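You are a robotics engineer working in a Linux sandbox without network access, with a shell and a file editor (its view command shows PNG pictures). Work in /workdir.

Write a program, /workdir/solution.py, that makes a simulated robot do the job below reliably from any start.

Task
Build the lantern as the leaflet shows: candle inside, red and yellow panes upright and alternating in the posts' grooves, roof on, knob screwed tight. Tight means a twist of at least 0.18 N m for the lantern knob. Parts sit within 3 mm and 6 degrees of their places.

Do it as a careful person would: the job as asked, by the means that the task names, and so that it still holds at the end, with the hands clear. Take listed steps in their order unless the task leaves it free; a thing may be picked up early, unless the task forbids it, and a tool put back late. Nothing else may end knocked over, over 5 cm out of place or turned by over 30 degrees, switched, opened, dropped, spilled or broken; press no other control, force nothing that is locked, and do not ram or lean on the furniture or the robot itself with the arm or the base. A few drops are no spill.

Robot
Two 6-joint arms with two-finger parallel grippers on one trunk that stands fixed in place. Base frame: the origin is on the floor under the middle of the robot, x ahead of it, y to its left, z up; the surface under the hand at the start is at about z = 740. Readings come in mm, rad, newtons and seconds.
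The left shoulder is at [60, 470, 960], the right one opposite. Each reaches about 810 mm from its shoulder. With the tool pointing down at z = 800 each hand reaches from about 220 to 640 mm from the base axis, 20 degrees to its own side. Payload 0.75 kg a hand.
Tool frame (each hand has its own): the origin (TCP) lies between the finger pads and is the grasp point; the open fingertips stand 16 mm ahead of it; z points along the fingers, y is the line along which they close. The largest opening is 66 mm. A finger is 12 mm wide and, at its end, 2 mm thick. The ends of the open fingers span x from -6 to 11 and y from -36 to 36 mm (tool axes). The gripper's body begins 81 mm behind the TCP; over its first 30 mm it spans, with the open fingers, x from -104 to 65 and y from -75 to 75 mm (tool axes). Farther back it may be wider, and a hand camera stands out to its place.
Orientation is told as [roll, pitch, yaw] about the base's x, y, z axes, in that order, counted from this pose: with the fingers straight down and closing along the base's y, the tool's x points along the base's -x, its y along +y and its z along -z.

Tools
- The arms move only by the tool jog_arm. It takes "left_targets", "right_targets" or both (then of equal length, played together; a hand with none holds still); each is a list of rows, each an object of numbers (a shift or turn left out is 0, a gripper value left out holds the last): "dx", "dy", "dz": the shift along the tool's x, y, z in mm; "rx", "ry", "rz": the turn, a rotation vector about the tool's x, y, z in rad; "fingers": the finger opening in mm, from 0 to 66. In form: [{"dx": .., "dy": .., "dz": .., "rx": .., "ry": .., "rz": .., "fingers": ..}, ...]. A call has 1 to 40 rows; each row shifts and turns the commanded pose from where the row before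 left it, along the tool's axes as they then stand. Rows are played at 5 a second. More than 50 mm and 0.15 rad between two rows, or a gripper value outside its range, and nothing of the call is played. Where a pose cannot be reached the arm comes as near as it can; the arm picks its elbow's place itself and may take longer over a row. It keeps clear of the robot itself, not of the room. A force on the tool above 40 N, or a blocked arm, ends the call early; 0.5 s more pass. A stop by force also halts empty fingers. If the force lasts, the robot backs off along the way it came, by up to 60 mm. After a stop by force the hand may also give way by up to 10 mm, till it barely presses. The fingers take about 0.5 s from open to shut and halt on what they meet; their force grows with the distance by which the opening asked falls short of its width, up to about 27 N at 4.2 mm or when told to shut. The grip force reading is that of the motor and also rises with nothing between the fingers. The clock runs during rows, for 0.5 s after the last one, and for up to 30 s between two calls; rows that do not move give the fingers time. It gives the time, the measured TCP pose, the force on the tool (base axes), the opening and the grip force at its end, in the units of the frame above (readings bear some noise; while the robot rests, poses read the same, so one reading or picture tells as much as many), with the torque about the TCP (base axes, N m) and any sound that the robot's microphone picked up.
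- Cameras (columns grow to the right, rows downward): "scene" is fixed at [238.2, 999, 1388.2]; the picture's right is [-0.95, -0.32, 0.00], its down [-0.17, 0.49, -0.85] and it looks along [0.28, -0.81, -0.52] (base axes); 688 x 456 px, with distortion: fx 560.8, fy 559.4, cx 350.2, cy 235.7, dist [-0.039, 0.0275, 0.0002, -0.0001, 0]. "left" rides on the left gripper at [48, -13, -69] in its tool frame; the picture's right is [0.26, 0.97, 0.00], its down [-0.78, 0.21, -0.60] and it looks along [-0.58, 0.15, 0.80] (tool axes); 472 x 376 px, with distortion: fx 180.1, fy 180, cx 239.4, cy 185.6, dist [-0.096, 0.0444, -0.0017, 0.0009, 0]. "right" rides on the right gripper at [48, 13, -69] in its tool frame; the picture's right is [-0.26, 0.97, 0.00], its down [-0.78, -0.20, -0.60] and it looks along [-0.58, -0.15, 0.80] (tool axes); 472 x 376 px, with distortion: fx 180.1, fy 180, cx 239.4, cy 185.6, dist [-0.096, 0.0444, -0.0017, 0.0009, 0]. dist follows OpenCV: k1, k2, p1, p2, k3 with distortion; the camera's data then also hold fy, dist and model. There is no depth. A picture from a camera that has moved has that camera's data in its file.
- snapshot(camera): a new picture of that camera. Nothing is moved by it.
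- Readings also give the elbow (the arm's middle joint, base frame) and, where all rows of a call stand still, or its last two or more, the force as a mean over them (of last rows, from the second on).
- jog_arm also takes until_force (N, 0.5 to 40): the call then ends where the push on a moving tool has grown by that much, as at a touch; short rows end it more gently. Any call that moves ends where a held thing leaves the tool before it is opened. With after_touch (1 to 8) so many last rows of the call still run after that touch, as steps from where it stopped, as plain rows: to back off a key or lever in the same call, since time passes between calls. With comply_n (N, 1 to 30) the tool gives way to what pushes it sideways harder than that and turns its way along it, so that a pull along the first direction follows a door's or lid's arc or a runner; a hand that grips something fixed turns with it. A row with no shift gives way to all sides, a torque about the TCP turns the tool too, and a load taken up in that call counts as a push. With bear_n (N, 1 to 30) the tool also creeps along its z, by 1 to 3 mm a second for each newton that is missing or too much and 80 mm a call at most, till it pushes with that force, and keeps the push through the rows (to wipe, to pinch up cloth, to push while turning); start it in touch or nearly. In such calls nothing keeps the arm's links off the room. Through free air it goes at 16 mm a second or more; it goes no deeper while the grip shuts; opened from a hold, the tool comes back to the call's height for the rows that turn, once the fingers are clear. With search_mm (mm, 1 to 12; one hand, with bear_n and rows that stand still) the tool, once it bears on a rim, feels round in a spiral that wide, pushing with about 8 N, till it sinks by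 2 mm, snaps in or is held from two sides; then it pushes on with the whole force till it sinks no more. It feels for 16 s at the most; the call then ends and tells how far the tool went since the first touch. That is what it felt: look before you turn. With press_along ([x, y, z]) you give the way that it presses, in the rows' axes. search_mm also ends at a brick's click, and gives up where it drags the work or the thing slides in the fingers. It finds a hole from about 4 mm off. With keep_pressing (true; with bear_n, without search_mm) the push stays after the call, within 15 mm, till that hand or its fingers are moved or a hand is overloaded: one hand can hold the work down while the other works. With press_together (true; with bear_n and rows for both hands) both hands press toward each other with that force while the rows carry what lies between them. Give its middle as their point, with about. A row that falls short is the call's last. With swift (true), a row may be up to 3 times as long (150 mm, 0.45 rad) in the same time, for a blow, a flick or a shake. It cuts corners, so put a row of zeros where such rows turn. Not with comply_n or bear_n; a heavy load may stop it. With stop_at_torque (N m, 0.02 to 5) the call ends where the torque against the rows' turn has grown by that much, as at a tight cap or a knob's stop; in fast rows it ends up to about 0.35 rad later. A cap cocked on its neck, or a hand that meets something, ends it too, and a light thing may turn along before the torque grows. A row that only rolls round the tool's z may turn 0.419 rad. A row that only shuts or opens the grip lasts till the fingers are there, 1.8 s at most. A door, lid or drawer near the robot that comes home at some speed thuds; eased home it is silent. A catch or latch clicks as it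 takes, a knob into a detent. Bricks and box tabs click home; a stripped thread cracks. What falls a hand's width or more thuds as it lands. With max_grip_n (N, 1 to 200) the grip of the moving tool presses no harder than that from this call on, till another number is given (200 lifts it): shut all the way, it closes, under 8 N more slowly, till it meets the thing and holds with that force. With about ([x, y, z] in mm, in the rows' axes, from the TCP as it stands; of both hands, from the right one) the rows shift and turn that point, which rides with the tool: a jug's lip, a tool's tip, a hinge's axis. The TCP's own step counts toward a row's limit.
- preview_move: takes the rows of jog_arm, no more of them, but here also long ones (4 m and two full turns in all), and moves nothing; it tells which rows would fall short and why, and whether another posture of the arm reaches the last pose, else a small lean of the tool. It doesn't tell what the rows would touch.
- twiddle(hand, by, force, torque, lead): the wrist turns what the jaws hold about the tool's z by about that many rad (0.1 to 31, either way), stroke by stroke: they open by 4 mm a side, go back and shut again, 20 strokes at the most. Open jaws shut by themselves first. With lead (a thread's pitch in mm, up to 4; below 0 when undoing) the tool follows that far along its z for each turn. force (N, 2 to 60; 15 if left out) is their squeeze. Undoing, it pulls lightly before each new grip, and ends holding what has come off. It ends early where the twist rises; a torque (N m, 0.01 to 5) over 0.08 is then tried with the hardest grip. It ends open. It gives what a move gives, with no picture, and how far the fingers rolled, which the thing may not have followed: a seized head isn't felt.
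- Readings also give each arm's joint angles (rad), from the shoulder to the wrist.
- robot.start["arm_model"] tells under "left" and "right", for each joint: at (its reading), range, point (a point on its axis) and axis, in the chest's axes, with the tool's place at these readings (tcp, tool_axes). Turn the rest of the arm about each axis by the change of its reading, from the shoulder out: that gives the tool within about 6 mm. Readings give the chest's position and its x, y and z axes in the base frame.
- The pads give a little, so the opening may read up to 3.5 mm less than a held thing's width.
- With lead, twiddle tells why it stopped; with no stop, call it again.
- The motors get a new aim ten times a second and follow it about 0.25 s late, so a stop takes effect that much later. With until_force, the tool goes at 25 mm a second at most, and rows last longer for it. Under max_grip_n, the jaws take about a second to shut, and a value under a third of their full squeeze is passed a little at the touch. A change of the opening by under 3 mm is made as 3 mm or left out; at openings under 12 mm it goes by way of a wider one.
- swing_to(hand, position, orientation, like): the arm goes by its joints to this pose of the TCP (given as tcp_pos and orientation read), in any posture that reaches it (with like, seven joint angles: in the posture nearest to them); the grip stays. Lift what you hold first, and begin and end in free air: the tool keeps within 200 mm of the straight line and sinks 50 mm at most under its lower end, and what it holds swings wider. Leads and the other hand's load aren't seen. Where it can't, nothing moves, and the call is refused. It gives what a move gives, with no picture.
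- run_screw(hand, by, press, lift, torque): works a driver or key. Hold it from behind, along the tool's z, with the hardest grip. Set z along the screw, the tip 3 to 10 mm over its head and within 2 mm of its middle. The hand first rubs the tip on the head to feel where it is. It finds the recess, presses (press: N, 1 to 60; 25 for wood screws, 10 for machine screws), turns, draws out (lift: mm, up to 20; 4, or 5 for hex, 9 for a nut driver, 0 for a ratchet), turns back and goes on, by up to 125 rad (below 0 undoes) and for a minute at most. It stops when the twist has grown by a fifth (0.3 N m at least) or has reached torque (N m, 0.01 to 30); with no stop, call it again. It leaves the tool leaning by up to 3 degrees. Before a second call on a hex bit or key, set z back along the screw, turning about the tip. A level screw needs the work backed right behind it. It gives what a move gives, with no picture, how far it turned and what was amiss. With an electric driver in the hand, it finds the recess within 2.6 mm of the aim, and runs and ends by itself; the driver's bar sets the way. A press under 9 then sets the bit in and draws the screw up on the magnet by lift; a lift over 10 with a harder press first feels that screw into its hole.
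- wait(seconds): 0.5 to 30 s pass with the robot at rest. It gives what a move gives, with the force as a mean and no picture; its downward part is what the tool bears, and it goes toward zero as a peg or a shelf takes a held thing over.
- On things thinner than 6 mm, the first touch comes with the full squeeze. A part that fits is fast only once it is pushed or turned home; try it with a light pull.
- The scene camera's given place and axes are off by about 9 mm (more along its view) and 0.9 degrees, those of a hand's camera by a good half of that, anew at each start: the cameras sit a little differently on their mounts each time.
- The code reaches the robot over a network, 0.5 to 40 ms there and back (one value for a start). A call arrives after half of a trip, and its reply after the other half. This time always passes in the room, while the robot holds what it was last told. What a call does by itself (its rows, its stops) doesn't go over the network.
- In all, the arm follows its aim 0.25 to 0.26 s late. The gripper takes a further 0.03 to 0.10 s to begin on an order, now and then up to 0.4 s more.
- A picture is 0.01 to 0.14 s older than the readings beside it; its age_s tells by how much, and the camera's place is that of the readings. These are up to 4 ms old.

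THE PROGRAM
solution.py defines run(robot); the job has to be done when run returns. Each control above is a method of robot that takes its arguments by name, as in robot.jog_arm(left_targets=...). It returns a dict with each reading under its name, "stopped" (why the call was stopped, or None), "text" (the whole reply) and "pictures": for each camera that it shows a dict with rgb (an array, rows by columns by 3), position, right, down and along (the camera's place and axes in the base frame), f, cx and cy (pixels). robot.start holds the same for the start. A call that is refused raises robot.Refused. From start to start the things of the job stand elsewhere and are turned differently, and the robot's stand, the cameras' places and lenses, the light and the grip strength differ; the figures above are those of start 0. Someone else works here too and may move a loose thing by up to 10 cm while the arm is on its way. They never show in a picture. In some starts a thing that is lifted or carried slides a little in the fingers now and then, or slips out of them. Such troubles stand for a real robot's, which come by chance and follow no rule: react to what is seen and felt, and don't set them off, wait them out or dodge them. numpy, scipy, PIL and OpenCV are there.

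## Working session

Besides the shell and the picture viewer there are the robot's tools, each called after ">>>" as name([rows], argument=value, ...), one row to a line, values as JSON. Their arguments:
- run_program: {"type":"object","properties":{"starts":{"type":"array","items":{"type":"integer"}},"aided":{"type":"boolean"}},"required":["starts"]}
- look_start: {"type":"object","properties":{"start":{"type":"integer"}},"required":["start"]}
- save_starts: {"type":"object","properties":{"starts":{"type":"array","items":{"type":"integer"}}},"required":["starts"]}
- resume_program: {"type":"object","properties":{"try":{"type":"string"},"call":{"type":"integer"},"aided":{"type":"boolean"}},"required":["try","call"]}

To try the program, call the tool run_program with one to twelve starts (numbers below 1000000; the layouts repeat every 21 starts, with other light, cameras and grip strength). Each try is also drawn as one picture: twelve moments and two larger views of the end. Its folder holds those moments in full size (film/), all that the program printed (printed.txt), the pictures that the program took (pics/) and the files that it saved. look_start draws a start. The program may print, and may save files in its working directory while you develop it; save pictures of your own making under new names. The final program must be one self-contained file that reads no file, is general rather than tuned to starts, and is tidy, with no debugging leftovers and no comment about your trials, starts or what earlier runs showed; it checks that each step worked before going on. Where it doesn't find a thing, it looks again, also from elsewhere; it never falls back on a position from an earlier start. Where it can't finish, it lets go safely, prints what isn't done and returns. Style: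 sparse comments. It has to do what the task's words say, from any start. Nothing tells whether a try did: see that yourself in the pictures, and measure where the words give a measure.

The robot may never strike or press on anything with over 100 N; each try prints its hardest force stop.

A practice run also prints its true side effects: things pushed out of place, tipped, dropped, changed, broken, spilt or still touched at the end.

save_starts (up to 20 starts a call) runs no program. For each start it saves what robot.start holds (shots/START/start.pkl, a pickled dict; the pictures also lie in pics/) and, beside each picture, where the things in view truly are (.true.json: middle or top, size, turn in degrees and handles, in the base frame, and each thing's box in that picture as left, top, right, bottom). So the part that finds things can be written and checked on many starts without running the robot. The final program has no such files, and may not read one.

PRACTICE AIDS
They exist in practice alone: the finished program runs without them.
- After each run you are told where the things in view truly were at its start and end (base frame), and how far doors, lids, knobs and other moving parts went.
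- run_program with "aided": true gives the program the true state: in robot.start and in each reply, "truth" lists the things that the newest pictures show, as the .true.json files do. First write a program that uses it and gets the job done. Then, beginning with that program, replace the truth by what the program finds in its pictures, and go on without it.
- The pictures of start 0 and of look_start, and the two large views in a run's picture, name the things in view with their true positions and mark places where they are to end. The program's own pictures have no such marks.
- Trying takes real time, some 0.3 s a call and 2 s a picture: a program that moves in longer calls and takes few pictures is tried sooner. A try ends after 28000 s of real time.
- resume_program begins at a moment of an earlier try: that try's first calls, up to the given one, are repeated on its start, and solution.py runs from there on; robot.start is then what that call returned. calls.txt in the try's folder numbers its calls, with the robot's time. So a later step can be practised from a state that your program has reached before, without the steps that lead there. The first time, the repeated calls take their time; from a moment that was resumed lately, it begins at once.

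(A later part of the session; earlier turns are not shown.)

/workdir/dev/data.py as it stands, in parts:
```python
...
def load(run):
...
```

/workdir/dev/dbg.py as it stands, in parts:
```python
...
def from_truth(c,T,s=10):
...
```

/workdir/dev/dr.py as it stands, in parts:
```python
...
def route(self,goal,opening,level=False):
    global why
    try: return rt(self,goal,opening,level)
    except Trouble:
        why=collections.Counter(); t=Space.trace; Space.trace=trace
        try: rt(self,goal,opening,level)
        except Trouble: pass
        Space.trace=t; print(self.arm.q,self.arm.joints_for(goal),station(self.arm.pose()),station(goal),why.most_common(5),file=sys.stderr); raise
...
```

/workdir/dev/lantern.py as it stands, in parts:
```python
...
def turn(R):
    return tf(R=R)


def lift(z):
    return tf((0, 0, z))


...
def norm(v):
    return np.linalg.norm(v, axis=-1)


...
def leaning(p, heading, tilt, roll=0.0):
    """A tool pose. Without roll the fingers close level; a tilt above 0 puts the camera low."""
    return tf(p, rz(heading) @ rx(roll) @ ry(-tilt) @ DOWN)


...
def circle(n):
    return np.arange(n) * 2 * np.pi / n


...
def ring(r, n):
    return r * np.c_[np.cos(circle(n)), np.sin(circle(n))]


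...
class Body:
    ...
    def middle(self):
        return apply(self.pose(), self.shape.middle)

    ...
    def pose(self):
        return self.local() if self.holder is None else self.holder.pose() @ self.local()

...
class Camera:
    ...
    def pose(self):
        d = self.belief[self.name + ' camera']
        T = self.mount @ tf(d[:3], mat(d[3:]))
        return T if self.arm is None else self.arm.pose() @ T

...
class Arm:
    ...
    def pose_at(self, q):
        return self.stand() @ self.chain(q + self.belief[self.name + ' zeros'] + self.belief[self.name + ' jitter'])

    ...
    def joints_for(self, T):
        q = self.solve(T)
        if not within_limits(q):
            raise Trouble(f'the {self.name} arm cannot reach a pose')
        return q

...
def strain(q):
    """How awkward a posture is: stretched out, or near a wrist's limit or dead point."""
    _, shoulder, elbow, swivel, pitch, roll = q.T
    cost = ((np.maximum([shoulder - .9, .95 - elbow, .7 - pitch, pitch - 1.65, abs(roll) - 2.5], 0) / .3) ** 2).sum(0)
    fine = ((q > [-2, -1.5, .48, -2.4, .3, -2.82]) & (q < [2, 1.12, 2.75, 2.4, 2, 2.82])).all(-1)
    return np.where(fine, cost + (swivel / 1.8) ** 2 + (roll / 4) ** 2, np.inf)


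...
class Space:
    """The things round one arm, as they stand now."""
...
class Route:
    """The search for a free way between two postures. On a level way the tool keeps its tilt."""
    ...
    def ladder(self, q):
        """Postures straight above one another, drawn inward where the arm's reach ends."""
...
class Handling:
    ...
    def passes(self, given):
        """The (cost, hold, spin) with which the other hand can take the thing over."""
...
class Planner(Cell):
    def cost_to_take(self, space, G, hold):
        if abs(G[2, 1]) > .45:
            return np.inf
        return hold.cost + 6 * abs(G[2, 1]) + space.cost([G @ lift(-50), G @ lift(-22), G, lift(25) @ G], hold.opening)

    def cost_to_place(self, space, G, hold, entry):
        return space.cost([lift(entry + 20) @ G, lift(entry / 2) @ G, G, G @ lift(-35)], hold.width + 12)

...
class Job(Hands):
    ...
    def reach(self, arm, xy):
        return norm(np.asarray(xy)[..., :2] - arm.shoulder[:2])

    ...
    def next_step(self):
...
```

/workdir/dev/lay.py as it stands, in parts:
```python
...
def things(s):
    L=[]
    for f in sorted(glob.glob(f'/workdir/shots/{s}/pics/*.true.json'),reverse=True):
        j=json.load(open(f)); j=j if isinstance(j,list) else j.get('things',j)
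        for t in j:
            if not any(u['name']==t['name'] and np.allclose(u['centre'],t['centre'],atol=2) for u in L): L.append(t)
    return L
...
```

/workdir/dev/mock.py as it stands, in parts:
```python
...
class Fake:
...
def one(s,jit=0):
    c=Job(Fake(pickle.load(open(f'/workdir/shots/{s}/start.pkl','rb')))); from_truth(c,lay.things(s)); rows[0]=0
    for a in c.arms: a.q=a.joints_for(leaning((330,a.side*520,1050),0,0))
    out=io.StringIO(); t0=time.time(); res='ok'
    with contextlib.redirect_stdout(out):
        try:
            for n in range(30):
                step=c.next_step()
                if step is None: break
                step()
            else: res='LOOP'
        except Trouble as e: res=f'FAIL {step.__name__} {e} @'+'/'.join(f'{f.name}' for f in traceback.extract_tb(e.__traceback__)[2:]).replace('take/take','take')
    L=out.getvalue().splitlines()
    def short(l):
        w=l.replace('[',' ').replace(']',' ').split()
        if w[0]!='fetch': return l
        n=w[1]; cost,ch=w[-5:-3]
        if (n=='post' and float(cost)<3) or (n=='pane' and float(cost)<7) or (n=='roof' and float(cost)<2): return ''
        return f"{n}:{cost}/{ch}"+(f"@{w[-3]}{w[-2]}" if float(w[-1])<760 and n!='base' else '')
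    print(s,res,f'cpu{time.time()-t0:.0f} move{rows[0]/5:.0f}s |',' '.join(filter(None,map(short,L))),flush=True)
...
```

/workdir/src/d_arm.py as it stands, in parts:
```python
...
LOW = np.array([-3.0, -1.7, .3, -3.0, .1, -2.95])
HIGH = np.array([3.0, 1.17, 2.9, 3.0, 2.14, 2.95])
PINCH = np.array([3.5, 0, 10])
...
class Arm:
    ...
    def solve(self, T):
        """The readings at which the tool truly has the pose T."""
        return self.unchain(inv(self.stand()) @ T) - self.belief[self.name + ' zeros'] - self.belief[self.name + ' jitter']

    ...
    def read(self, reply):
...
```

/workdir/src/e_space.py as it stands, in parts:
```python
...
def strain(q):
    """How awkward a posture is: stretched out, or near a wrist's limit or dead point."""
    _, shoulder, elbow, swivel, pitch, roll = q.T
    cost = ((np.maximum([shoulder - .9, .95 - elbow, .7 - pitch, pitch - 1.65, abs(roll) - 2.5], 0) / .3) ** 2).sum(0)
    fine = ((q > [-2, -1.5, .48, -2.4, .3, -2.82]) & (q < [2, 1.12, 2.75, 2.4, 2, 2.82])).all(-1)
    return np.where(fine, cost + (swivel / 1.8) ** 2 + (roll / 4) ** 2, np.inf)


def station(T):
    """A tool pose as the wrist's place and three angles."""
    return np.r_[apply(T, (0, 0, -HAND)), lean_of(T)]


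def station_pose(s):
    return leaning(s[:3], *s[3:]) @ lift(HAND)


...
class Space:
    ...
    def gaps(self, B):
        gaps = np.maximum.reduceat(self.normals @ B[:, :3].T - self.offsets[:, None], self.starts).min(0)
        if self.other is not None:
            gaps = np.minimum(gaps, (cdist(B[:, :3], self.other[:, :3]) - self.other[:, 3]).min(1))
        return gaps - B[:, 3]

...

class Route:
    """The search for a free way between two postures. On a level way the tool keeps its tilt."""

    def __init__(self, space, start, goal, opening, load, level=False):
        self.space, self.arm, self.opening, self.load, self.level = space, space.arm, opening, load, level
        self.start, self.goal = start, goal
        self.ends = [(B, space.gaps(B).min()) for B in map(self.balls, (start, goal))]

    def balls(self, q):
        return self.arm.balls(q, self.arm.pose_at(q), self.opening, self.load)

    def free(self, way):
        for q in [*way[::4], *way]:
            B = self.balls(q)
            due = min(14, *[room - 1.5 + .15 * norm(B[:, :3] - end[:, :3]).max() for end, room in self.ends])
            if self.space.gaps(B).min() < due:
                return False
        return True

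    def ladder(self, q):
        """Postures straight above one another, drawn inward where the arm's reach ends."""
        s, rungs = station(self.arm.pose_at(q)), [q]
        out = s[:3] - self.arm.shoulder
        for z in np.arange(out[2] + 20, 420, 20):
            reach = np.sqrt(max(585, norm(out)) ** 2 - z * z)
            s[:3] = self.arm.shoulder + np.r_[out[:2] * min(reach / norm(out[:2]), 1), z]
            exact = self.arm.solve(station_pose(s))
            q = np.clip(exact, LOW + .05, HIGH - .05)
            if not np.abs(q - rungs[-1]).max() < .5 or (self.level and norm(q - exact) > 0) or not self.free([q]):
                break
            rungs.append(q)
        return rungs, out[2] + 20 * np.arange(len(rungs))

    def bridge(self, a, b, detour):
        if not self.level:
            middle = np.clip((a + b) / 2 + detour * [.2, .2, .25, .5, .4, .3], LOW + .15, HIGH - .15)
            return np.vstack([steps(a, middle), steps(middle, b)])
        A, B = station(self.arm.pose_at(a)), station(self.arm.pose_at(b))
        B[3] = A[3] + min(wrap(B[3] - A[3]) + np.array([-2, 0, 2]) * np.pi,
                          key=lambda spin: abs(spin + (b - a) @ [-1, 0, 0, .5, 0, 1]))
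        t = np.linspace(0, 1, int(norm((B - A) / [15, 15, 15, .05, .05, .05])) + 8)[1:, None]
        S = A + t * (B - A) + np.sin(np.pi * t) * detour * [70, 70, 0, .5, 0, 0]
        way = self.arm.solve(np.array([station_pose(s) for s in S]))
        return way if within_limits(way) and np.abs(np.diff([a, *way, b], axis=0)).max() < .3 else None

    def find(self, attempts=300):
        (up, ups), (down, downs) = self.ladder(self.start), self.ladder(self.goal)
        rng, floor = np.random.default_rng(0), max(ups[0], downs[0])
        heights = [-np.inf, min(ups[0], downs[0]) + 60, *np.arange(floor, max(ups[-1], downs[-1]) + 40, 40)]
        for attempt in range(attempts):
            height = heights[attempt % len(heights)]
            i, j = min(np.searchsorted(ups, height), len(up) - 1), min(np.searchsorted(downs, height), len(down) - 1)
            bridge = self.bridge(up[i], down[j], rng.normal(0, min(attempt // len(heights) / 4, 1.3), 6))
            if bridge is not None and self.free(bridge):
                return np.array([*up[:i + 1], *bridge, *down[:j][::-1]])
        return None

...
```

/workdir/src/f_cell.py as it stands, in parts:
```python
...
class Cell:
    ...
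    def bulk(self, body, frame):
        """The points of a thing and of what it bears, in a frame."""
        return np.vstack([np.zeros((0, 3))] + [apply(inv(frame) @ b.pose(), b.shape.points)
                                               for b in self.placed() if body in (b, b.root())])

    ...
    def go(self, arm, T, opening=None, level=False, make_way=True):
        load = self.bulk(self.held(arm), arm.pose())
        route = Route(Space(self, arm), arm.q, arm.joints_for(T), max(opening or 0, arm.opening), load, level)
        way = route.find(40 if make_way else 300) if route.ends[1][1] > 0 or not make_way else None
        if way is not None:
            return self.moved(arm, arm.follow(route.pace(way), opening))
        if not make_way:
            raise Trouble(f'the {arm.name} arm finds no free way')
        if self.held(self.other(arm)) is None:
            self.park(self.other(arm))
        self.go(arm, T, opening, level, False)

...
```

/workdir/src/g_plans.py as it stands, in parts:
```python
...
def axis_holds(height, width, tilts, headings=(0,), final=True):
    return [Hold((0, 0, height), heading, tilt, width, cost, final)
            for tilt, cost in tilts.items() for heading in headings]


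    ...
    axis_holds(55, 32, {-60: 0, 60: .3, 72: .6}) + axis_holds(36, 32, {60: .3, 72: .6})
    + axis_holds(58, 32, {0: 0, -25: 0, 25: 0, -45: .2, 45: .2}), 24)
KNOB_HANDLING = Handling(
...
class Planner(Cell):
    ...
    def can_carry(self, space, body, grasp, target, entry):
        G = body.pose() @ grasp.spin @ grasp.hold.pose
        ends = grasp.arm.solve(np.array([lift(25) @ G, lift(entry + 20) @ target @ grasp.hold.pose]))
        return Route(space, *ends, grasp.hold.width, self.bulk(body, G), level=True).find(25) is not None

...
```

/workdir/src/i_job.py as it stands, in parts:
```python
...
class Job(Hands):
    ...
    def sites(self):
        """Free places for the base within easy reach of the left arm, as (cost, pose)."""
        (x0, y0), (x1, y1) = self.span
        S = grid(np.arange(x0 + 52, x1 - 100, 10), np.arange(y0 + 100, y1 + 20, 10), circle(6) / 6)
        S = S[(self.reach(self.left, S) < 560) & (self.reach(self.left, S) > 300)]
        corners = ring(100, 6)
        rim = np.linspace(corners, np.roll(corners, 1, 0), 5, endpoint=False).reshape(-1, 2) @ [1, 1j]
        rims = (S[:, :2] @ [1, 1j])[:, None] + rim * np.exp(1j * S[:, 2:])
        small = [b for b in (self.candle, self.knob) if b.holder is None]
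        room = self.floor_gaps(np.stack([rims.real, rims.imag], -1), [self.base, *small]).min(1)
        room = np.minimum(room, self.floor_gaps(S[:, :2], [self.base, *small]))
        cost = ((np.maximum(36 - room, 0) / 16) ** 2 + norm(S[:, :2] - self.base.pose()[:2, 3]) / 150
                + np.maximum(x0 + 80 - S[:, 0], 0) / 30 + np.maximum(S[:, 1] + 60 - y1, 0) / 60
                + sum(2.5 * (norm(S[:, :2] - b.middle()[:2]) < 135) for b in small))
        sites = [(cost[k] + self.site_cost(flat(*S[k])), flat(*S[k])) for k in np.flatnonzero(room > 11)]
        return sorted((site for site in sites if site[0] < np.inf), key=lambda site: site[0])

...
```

View /workdir/start0/pics/000_scene.png

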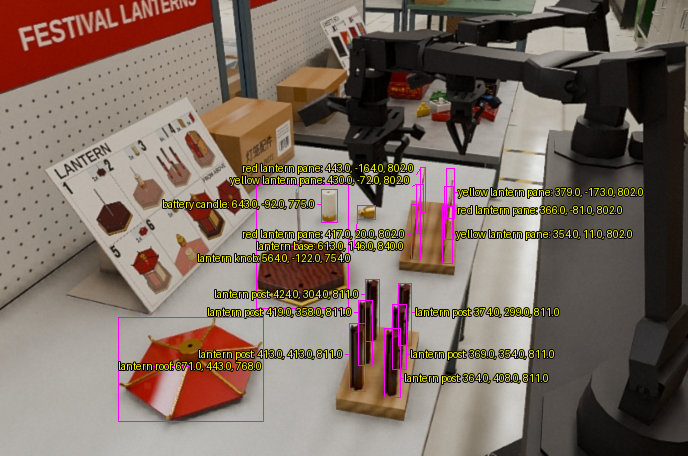

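```bash
cd /workdir/dev && python3 lay.py && cat > dc.py <<'E'
from mock import *
for s in (0,3,4,5,12,15):
    c=Job(Fake(pickle.load(open(f'/workdir/shots/{s}/start.pkl','rb')))); from_truth(c,lay.things(s))
    for a in c.arms: a.q=a.joints_for(leaning((330,a.side*520,1050),0,0))
    with contextlib.redirect_stdout(io.StringIO()): c.next_step()()
    b=c.candle; print(s,'candle',b.middle().round(),'reach',[round(c.reach(a,b.middle())) for a in c.arms],'base',c.base.pose()[:2,3].round(),[round(c.reach(a,c.base.middle())) for a in c.arms])
    for a in c.arms:
        sp_=Space(c,a,(),True); sa=Space(c,a,[b],True)
        tk=[min(c.cost_to_take(sp_,b.pose()@turn(rz(x))@h.pose,h) for x in circle(24)) for h in CANDLE_HANDLING.holds]
        pl=[min(c.cost_to_place(sa,c.base.pose()@lift(DECK)@turn(rz(x))@h.pose,h,171) for x in circle(24)) for h in CANDLE_HANDLING.holds]
        print('  ',a.name[0],'take',np.array(tk).round(1),'place',np.array(pl).round(1))
print([h.tilt for h in CANDLE_HANDLING.holds])
for h in CANDLE_HANDLING.holds: print(h.tilt,sorted({(o[1].tilt,CANDLE_HANDLING.holds.index(o[1])) for o in CANDLE_HANDLING.passes(h)}))
E
python3 dc.py
```

```text
0 candle [643. -92. 775.] reach [810, 695] base [430. 172.] [475, 741]
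   l take [inf inf inf inf inf inf inf inf inf inf] place [0.8 1.1 2.4 1.1 inf inf inf 2.3 1.3 1.8]
   r take [2.  1.7 2.9 2.3 inf inf inf inf 0.9 0.8] place [inf inf inf inf inf inf inf inf inf inf]
3 candle [677. -71. 775.] reach [821, 735] base [436. 182.] [473, 753]
   l take [inf inf inf inf inf inf inf inf inf inf] place [0.4 0.6 0.9 0.7 3.  inf inf 2.2 1.3 1.8]
   r take [inf inf inf inf inf inf inf inf inf inf] place [inf inf inf inf inf inf inf inf inf inf]
4 candle [640.  -6. 775.] reach [750, 743] base [421. 138.] [491, 708]
   l take [inf inf inf inf inf inf inf inf inf inf] place [0.4 0.7 0.9 0.7 3.1 inf inf 2.2 1.3 1.8]
   r take [inf inf inf inf inf inf inf inf inf inf] place [1.3 1.3 1.8 1.5 inf inf inf inf inf inf]
5 candle [681.  83. 775.] reach [732, 832] base [404.  93.] [511, 660]
   l take [inf inf inf inf inf inf inf inf inf inf] place [0.5 0.7 1.3 0.7 inf inf inf 2.2 1.3 1.8]
   r take [inf inf inf inf inf inf inf inf inf inf] place [0.8 0.8 1.3 0.9 3.6 inf inf inf 1.6 1.8]
12 candle [690. -76. 775.] reach [834, 743] base [460. 189.] [489, 771]
   l take [inf inf inf inf inf inf inf inf inf inf] place [0.4 0.6 0.8 0.6 3.  inf inf 2.2 1.3 1.8]
   r take [inf inf inf inf inf inf inf inf inf inf] place [inf inf inf inf inf inf inf inf inf inf]
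15 candle [633.  12. 775.] reach [734, 749] base [462. 259.] [454, 832]
   l take [inf inf inf inf inf inf inf inf inf inf] place [0.4 0.6 0.9 0.7 3.2 inf inf 2.3 1.2 1.8]
   r take [inf inf inf inf inf inf inf inf inf inf] place [inf inf inf inf inf inf inf inf inf inf]
[-60, 60, 72, 60, 72, 0, -25, 25, -45, 45]
-60 []
60 []
72 []
60 []
72 [(-25, 6)]
0 []
-25 [(72, 4)]
25 []
-45 []
45 []
```

View /workdir/tmp/m.png

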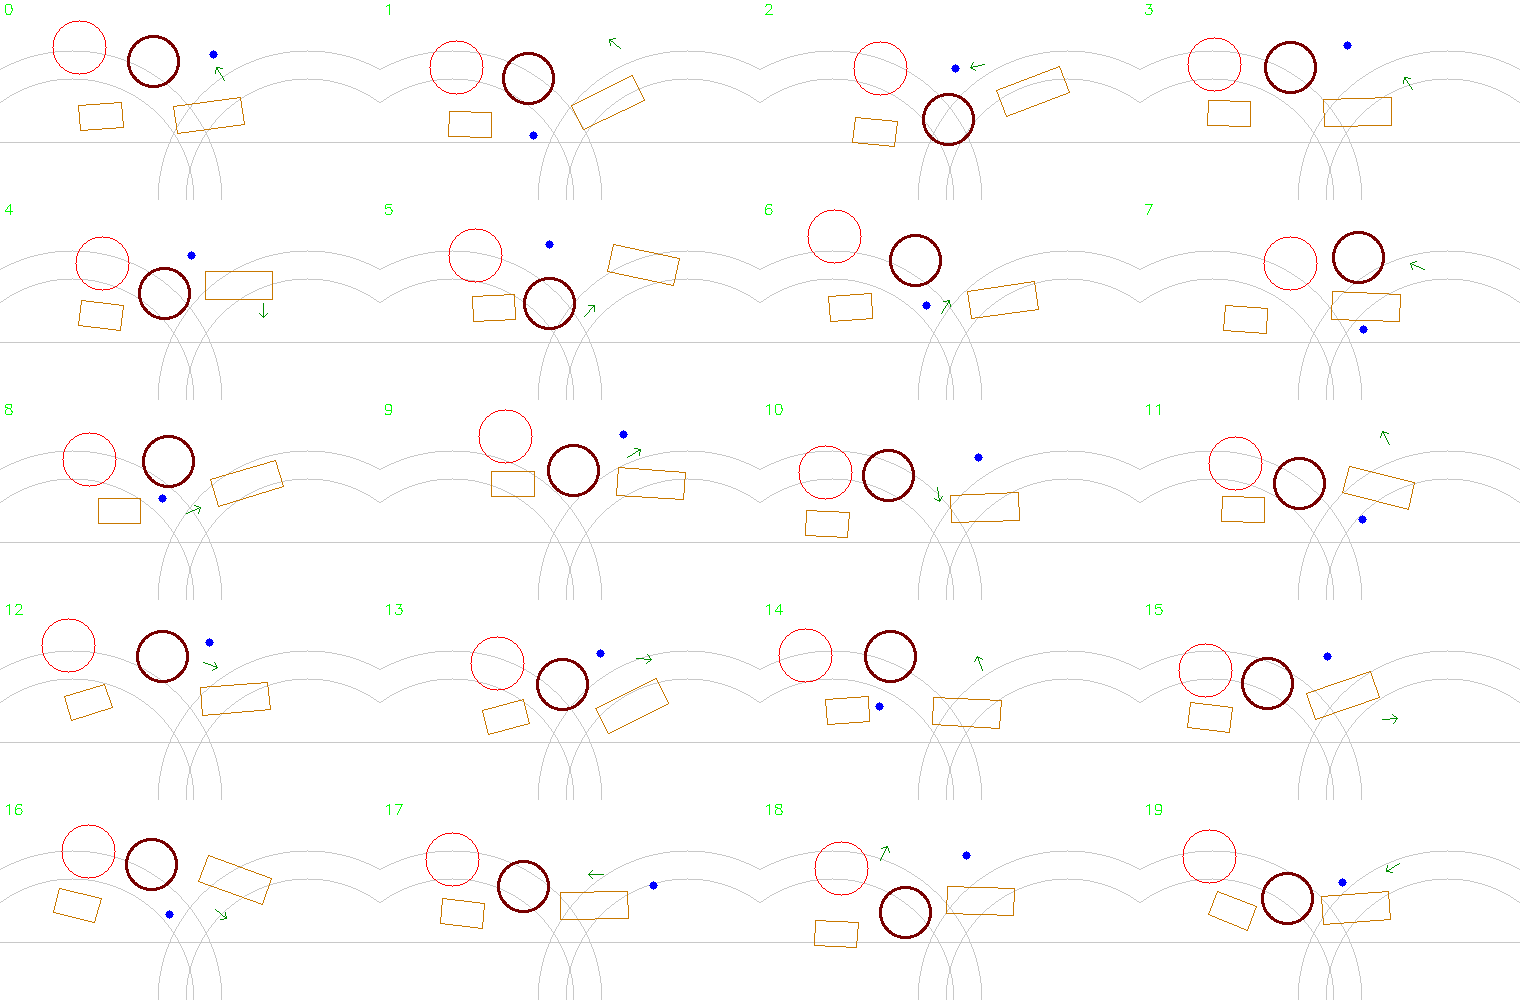

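```bash
cd /workdir/dev && cat > dc.py <<'E'
from mock import *
st_=pickle.load(open('/workdir/shots/0/start.pkl','rb')); print(st_['arm_model']['left']['range'])
fd=Route.find
def find(s,attempts=300):
    w=fd(s,attempts)
    if w is None and attempts==300:
        print('  ROUTE',s.arm.name,s.start,s.goal,[round(e[1],1) for e in s.ends],'ladders',len(s.ladder(s.start)[0]),len(s.ladder(s.goal)[0]),s.arm.pose_at(s.start)[:3,3],s.arm.pose_at(s.goal)[:3,3],s.arm.pose_at(s.goal)[:3,2],file=sys.stderr)
    return w
Route.find=find
for s in (13,18,6,10): one(s)
E
python3 dc.py
```

```text
[[-3.05433, 3.05433], [-1.81514, 1.22173], [0.0, 0.0], [0.03491, 3.10669], [-3.05433, 3.05433], [-1.8326, 2.19911], [-3.05433, 3.05433]]
13 FAIL mount_post the right arm finds no free way @fit/insert/go/park/go cpu4 move110s | site [402.  56.] cost 4.6 now inf base:0.7/l-45 candle:2.2/r60 post:3.9/l-15
18 FAIL mount_post the right arm finds no free way @fit/insert/go/park/go cpu3 move124s | candle:3.6/r60
6 FAIL mount_knob the right arm finds no free way @fit/fetch/go/go cpu19 move579s | site [527. 198.] cost 4.2 now inf base:0.7/l-45 candle:1.7/l-60 post:4.0/l-15 pane:8.9/r-60>l35 pane:8.9/r-60>l35 knob:8.7/r-110>l0
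10 FAIL mount_knob the left arm finds no free way @fit/fetch/go/go cpu20 move628s | site [471. 284.] cost 0.8 now 3.8 base:0.4/l-30 candle:10.6/r-25>l72 knob:12.3/l-38>r-128>l0  ROUTE right [ 1.3   0.83  1.35 -1.32  0.94  1.98] [-0.18 -0.28  1.9   0.    1.52 -0.18] [np.float64(5.2), np.float64(20.0)] ladders 1 7 [365.62  49.89 845.53] [ 330. -520. 1050.] [-0.  0. -1.]
  ROUTE right [ 1.21  0.96  1.1  -1.36  0.42  1.59] [-0.18 -0.28  1.9   0.    1.52 -0.18] [np.float64(12.2), np.float64(20.0)] ladders 1 7 [383.34 155.09 845.53] [ 330. -520. 1050.] [-0.  0. -1.]
  ROUTE right [ 1.06  0.96  1.   -0.43  0.97 -1.3 ] [0.49 0.49 1.74 1.29 1.51 1.08] [np.float64(7.8), np.float64(20.0)] ladders 1 19 [415.6   25.02 786.92] [ 330. -110.  960.] [-0.55  0.79 -0.26]
  ROUTE left [-1.02  0.92  1.3   1.2   0.86 -1.92] [-1.01  0.74  0.93 -0.16  0.78 -1.08] [np.float64(10.5), np.float64(20.0)] ladders 1 14 [485.26  46.29 787.91] [ 400. -110.  960.] [ 0.25 -0.6  -0.76]
```

```bash
cd /workdir && python3 - <<'E'
import re
p='src/e_space.py'; s=open(p).read()
a=s.index('class Route:'); b=s.index('    def bridge(')
s=s[:a]+'''class Route:
    """The search for a free way between two postures. On a level way the tool keeps its tilt."""

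    def __init__(self, space, opening, load, level=False):
        self.space, self.arm, self.opening, self.load, self.level = space, space.arm, opening, load, level

    def balls(self, q):
        return self.arm.balls(q, self.arm.pose_at(q), self.opening, self.load)

    def room(self, q):
        return self.space.gaps(self.balls(q)).min()

    def free(self, way, *ends):
        """Whether the way gains room as it leaves its ends, and keeps it."""
        ends = [(self.balls(q), self.room(q)) for q in ends]
        for q in [*way[::4], *way]:
            B = self.balls(q)
            due = min(14, *[room - 1.5 + .15 * norm(B[:, :3] - end[:, :3]).max() for end, room in ends])
            if self.space.gaps(B).min() < due:
                return False
        return True

    def ladder(self, q):
        """Postures above one another, giving way to things and drawn inward where the arm's reach ends."""
        s, rungs = station(self.arm.pose_at(q)), [q]
        out, least = s[:3] - self.arm.shoulder, min(self.room(q) - 1.5, 12)
        heights, longest = np.arange(out[2], 420, 20), max(585, norm(out))
        for z in heights[1:]:
            best = (least, None, None)
            for side in [np.zeros(2), *ring(8, 8)]:
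                xy = out[:2] + side
                step = np.r_[xy * min(np.sqrt(longest ** 2 - z * z) / norm(xy), 1), z]
                exact = self.arm.solve(station_pose(np.r_[self.arm.shoulder + step, s[3:]]))
                q = np.clip(exact, LOW + .02, HIGH - .02)
                if np.abs(q - rungs[-1]).max() < .5 and not (self.level and norm(q - exact) > 0):
                    room = min(self.room(q), self.room((q + rungs[-1]) / 2) + 1, 16) - .1 * norm(side)
                    best = max(best, (room, q, step), key=lambda option: option[0])
                if best[0] > 15:
                    break
            if best[1] is None:
                break
            rungs.append(best[1])
            out = best[2]
        return rungs, out[2] - 20 * np.arange(len(rungs))[::-1]

'''+s[b:]
s=s.replace('''    def find(self, attempts=300):
        (up, ups), (down, downs) = self.ladder(self.start), self.ladder(self.goal)''','''    def find(self, start, goal, attempts):
        (up, ups), (down, downs) = self.ladder(start), self.ladder(goal)''')
s=s.replace("if bridge is not None and self.free(bridge):","if bridge is not None and self.free(bridge, up[i], down[j]):")
s=s.replace("fine = ((q > [-2, -1.5, .48, -2.4, .3, -2.82]) & (q < [2, 1.12, 2.75, 2.4, 2, 2.82])).all(-1)","fine = ((q > [-2, -1.5, .45, -2.4, .2, -2.82]) & (q < [2, 1.175, 2.75, 2.4, 2, 2.82])).all(-1)")
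s=s.replace("cost = ((np.maximum([shoulder - .9, .95 - elbow, .7 - pitch, pitch - 1.65, abs(roll) - 2.5], 0) / .3) ** 2).sum(0)",
"""excess = [shoulder - .9, 8 * (shoulder - 1.11), .95 - elbow, .7 - pitch, 3 * (.35 - pitch), pitch - 1.65, abs(roll) - 2.5]
    cost = ((np.maximum(excess, 0) / .3) ** 2).sum(0)""")
open(p,'w').write(s)
p='src/f_cell.py'; s=open(p).read()
s=s.replace('''        route = Route(Space(self, arm), arm.q, arm.joints_for(T), max(opening or 0, arm.opening), load, level)
        way = route.find(40 if make_way else 300) if route.ends[1][1] > 0 or not make_way else None
''','''        route, goal = Route(Space(self, arm), max(opening or 0, arm.opening), load, level), arm.joints_for(T)
        way = route.find(arm.q, goal, 40 if make_way else 300) if route.room(goal) > 0 or not make_way else None
''')
open(p,'w').write(s)
p='src/g_plans.py'; s=open(p).read()
s=s.replace("return Route(space, *ends, grasp.hold.width, self.bulk(body, G), level=True).find(25) is not None","return Route(space, grasp.hold.width, self.bulk(body, G), level=True).find(*ends, 25) is not None")
s=s.replace("axis_holds(58, 32, {0: 0, -25: 0, 25: 0, -45: .2, 45: .2}), 24)","axis_holds(58, 32, {0: 0, -25: 0, 25: 0, -42: .2, 42: .2, -51: .3, 51: .3}), 24)")
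open(p,'w').write(s)
p='src/d_arm.py'; s=open(p).read()
s=s.replace("HIGH = np.array([3.0, 1.17, 2.9, 3.0, 2.14, 2.95])","HIGH = np.array([3.0, 1.205, 2.9, 3.0, 2.14, 2.95])")
open(p,'w').write(s)
p='src/i_job.py'; s=open(p).read()
s=s.replace("np.arange(y0 + 100, y1 + 20, 10)","np.arange(y0 + 100, y1 + 58, 10)")
open(p,'w').write(s)
E
python3 dev/build.py && cd dev && time python3 mock.py 0 3 4 5 6 9 10 12 13 15 18
```

```text
0 FAIL mount_candle a part is out of reach @fit cpu2 move25s | site [430. 172.] cost 4.0 now inf base:0.7/l-45
4 FAIL mount_candle a part is out of reach @fit cpu1 move24s | site [421. 138.] cost 1.5 now inf base:0.5/l-30
5 FAIL mount_knob a part is out of reach @fit cpu18 move610s | site [404.  93.] cost 2.9 now 5.9 base:0.4/l-30 candle:3.0/l-51 post:3.4/l0
3 ok cpu22 move602s | site [436. 182.] cost 1.4 now inf base:0.5/l-30 candle:9.2/r60 knob:6.1/r110>l0
9 FAIL mount_candle a part is out of reach @fit cpu3 move34s | site [536. 418.] cost 6.7 now inf base:1.4/l-45
6 ok cpu20 move610s | site [527. 198.] cost 4.2 now inf base:0.7/l-45 candle:1.1/l-51 post:4.0/l-15 pane:8.9/r-60>l35 pane:8.9/r-60>l35 knob:8.7/r-110>l0
12 FAIL mount_candle a part is out of reach @fit cpu2 move25s | site [460. 189.] cost 2.1 now inf base:0.7/l-45
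10 FAIL mount_knob the left arm finds no free way @fit/fetch/go/go cpu20 move620s | site [471. 284.] cost 0.8 now 3.8 base:0.4/l-30 candle:10.6/r-25>l72 knob:12.3/l-38>r-128>l0
13 ok cpu18 move593s | site [402.  56.] cost 4.6 now inf base:0.7/l-45 candle:1.8/r51 post:3.9/l-15 knob:8.2/r110>l0
15 ok cpu18 move582s | site [462. 259.] cost 0.6 now 3.6 base:0.3/l-30 candle:5.0/l-51 knob:5.3/r-128>l0
18 FAIL mount_post the right arm finds no free way @fit/insert/go/park/go cpu4 move124s | candle:3.6/r60
real	1m5.701s
user	2m6.999s
sys	0m0.242s
```

```bash
cd /workdir/dev && cat > dc.py <<'E'
from mock import *
def why(sp_,poses,op):
    a=sp_.arm; Q=a.solve(np.array(poses))
    if np.isnan(Q).any(): return 'far'
    if strain(Q).max()==np.inf:
        lo=np.array([-2, -1.5, .45, -2.4, .2, -2.82]); hi=np.array([2, 1.175, 2.75, 2.4, 2, 2.82])
        return 'lim'+''.join(f'{k}{"-+"[int((Q[:,k]>hi[k]).any())]}' for k in range(6) if ((Q[:,k]<lo[k])|(Q[:,k]>hi[k])).any())
    if np.abs(np.diff(Q,axis=0)).max()>1.2: return 'flip'
    return 'hit' if sp_.cost(poses,op)==np.inf else 'OK%.0f'%sp_.cost(poses,op)
from collections import Counter
def table(c,b,H):
    print(b.name,b.middle().round(),'reach',[round(c.reach(a,b.middle())) for a in c.arms])
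    for a in c.arms:
        sp_=Space(c,a,(),True)
        for h in H.holds:
            Gs=[b.pose()@turn(rz(x))@h.pose for x in H.spins]
            C=Counter(why(sp_,[G @ lift(-50), G @ lift(-22), G, lift(25) @ G],h.opening) for G in Gs if abs(G[2,1])<.45); C.pop('far',0)
            if C: print('  ',a.name[0],h.tilt,dict(C))
def setup(s,n=1):
    c=Job(Fake(pickle.load(open(f'/workdir/shots/{s}/start.pkl','rb')))); from_truth(c,lay.things(s))
    for a in c.arms: a.q=a.joints_for(leaning((330,a.side*520,1050),0,0))
    with contextlib.redirect_stdout(io.StringIO()):
        for k in range(n): c.next_step()()
    return c
if __name__=='__main__':
    for s in (4,9,12):
        c=setup(s); print(s); table(c,c.candle,CANDLE_HANDLING)
    c=setup(5,15); table(c,c.knob,KNOB_HANDLING)
E
python3 dc.py
```

```text
4
candle [640.  -6. 775.] reach [750, 743]
   l -60 {'lim1+': 2, 'lim3-4-': 1, 'hit': 1}
   l 60 {'lim1+': 3, 'lim4-': 1}
   l 72 {'lim1+': 3, 'lim3-5+': 1, 'lim1+3+': 1}
   l 60 {'lim1+': 2, 'lim1+3-4-': 1, 'lim1+2-': 1}
   l 72 {'lim1+2-': 1, 'lim1+': 2, 'lim1+3-5+': 1, 'lim1+3+': 1}
   l -51 {'lim1+': 2, 'lim1+5-': 1}
   l 51 {'lim1+': 3}
   r -60 {'lim1+': 2, 'lim4-': 2}
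   r 60 {'lim1+': 2, 'lim4-': 2}
   r 72 {'lim1+': 3, 'lim3-5+': 1, 'lim3+': 1}
   r 60 {'lim1+': 2, 'lim4-': 2}
   r 72 {'lim1+2-': 1, 'lim1+': 2, 'lim1+3-5+': 1, 'lim1+3+': 1}
   r -42 {'lim1+5-': 1, 'lim1+2-5+': 1}
   r -51 {'lim1+': 2, 'hit': 2}
   r 51 {'lim1+': 2, 'hit': 2}
9
candle [ 721. -214.  775.] reach [951, 709]
   r -60 {'hit': 3, 'lim3+4-': 1, 'OK3': 1, 'lim1+': 1}
   r 60 {'lim1+': 1, 'hit': 3, 'lim3+4-': 1, 'OK3': 1}
   r 72 {'lim1+': 2, 'hit': 2, 'lim3-': 1, 'lim3+5-': 1}
   r 60 {'lim1+': 2, 'hit': 3, 'lim3+4-': 1}
   r 72 {'lim1+': 2, 'hit': 2, 'lim3-5+': 1, 'lim3+5-': 1}
   r -42 {'hit': 3, 'lim5+': 1, 'lim1+': 1}
   r 42 {'OK2': 1, 'OK1': 3, 'lim1+2-': 1}
   r -51 {'hit': 3, 'lim4-': 1, 'OK3': 1, 'lim1+': 1}
   r 51 {'lim1+': 1, 'OK2': 2, 'OK5': 1, 'lim4-': 1, 'OK3': 1}
12
candle [690. -76. 775.] reach [834, 743]
   r -60 {'lim1+2-': 1, 'lim1+': 2, 'lim4-': 1, 'OK8': 1}
   r 60 {'lim1+': 2, 'lim4-': 1, 'OK6': 1}
   r 72 {'lim1+': 3, 'lim3-5+': 1, 'lim3+': 1}
   r 60 {'lim1+': 3, 'lim4-': 1}
   r 72 {'lim1+': 2, 'lim1+3-5+': 1, 'lim1+3+': 1, 'lim1+2-': 1}
   r -42 {'lim1+2-5-': 1, 'lim1+2-5+': 1}
   r -51 {'lim1+': 2, 'lim5-': 1, 'OK4': 1}
   r 51 {'lim1+': 1, 'OK4': 1, 'OK5': 1, 'lim1+2-': 1}
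knob [416. -78. 754.] reach [654, 530]
   l 110 {'hit': 2, 'lim1+': 1}
   l -110 {'lim5+': 1, 'hit': 1, 'lim1+': 1}
   l 130 {'hit': 2, 'lim4-': 1}
   l -128 {'lim4-5+': 1, 'hit': 2}
   l 180 {'lim1+3+5-': 1, 'lim1+3+': 4, 'lim1+3+5+': 1}
   r 90 {'hit': 2, 'OK2': 1}
   r -90 {'hit': 3}
   r 110 {'hit': 3}
   r -110 {'hit': 3}
   r 130 {'hit': 2, 'lim1+2-': 1}
   r -128 {'lim1+2-': 1, 'hit': 2}
   r 70 {'hit': 2, 'lim1+2-': 1}
   r -70 {'lim1+2-': 1, 'hit': 2}
   r 25 {'lim1+': 2}
   r -25 {'lim1+': 2}
   r 45 {'hit': 2}
   r -38 {'OK3': 1, 'hit': 1}
```

```bash
cd /workdir/dev && cat > dc2.py <<'E'
from dc import *
for s,n in ((4,1),(4,0)):
  c=setup(s,n); b=c.candle
  for a in c.arms:
    sp_=Space(c,a,[b],True); res=[]
    d=b.middle()-a.shoulder; h0=np.arctan2(d[1],d[0])
    for tilt in np.arange(42,72,3):
      for sg in (1,-1):
        for dh in np.radians(np.arange(-30,31,3)):
          for roll in (0,):
            G=leaning(b.pose()[:3,3]+[0,0,60],h0+dh+(np.pi if sg<0 else 0),sg*np.radians(tilt),roll)@tf(-PINCH)
            P=[G@lift(-50),G@lift(-22),G,lift(25)@G]; Q=a.solve(np.array(P)); st=strain(Q).max()
            if st<np.inf:
                g=[sp_.gaps(a.balls(q,T,52)) for q,T in zip(Q,P)]; k=np.argmin([x.min() for x in g])
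                res.append((round(g[k].min(),1),round(st,1),sg*tilt,round(np.degrees(dh)),k,g[k].argmin()))
    res.sort(reverse=True); print(s,n,a.name,len(res),[tuple(map(float,r)) for r in res[:5]])
E
python3 dc2.py
```

```text
4 1 left 32 [(16.6, 6.4, 63.0, -15.0, 2.0, 140.0), (14.4, 6.6, 66.0, -15.0, 2.0, 140.0), (11.8, 6.7, 66.0, -12.0, 2.0, 140.0), (10.5, 6.1, 57.0, -12.0, 3.0, 140.0), (10.4, 6.0, 60.0, -12.0, 3.0, 140.0)]
4 1 right 94 [(-8.8, 4.9, 51.0, -12.0, 1.0, 124.0), (-10.4, 3.8, 57.0, -12.0, 1.0, 77.0), (-10.9, 3.5, 54.0, -12.0, 1.0, 78.0), (-11.4, 3.7, 51.0, -3.0, 1.0, 126.0), (-11.7, 3.5, 51.0, -6.0, 1.0, 123.0)]
4 0 left 32 [(9.0, 6.4, 63.0, -15.0, 2.0, 124.0), (4.0, 6.6, 66.0, -15.0, 2.0, 124.0), (1.5, 6.7, 66.0, -12.0, 2.0, 129.0), (0.2, 6.5, 63.0, -12.0, 2.0, 129.0), (0.1, 6.1, 57.0, -12.0, 2.0, 129.0)]
4 0 right 94 [(-8.8, 4.9, 51.0, -12.0, 1.0, 124.0), (-10.4, 3.8, 57.0, -12.0, 1.0, 77.0), (-10.9, 3.5, 54.0, -12.0, 1.0, 78.0), (-11.4, 3.7, 51.0, -3.0, 1.0, 126.0), (-11.7, 3.5, 51.0, -6.0, 1.0, 123.0)]
```

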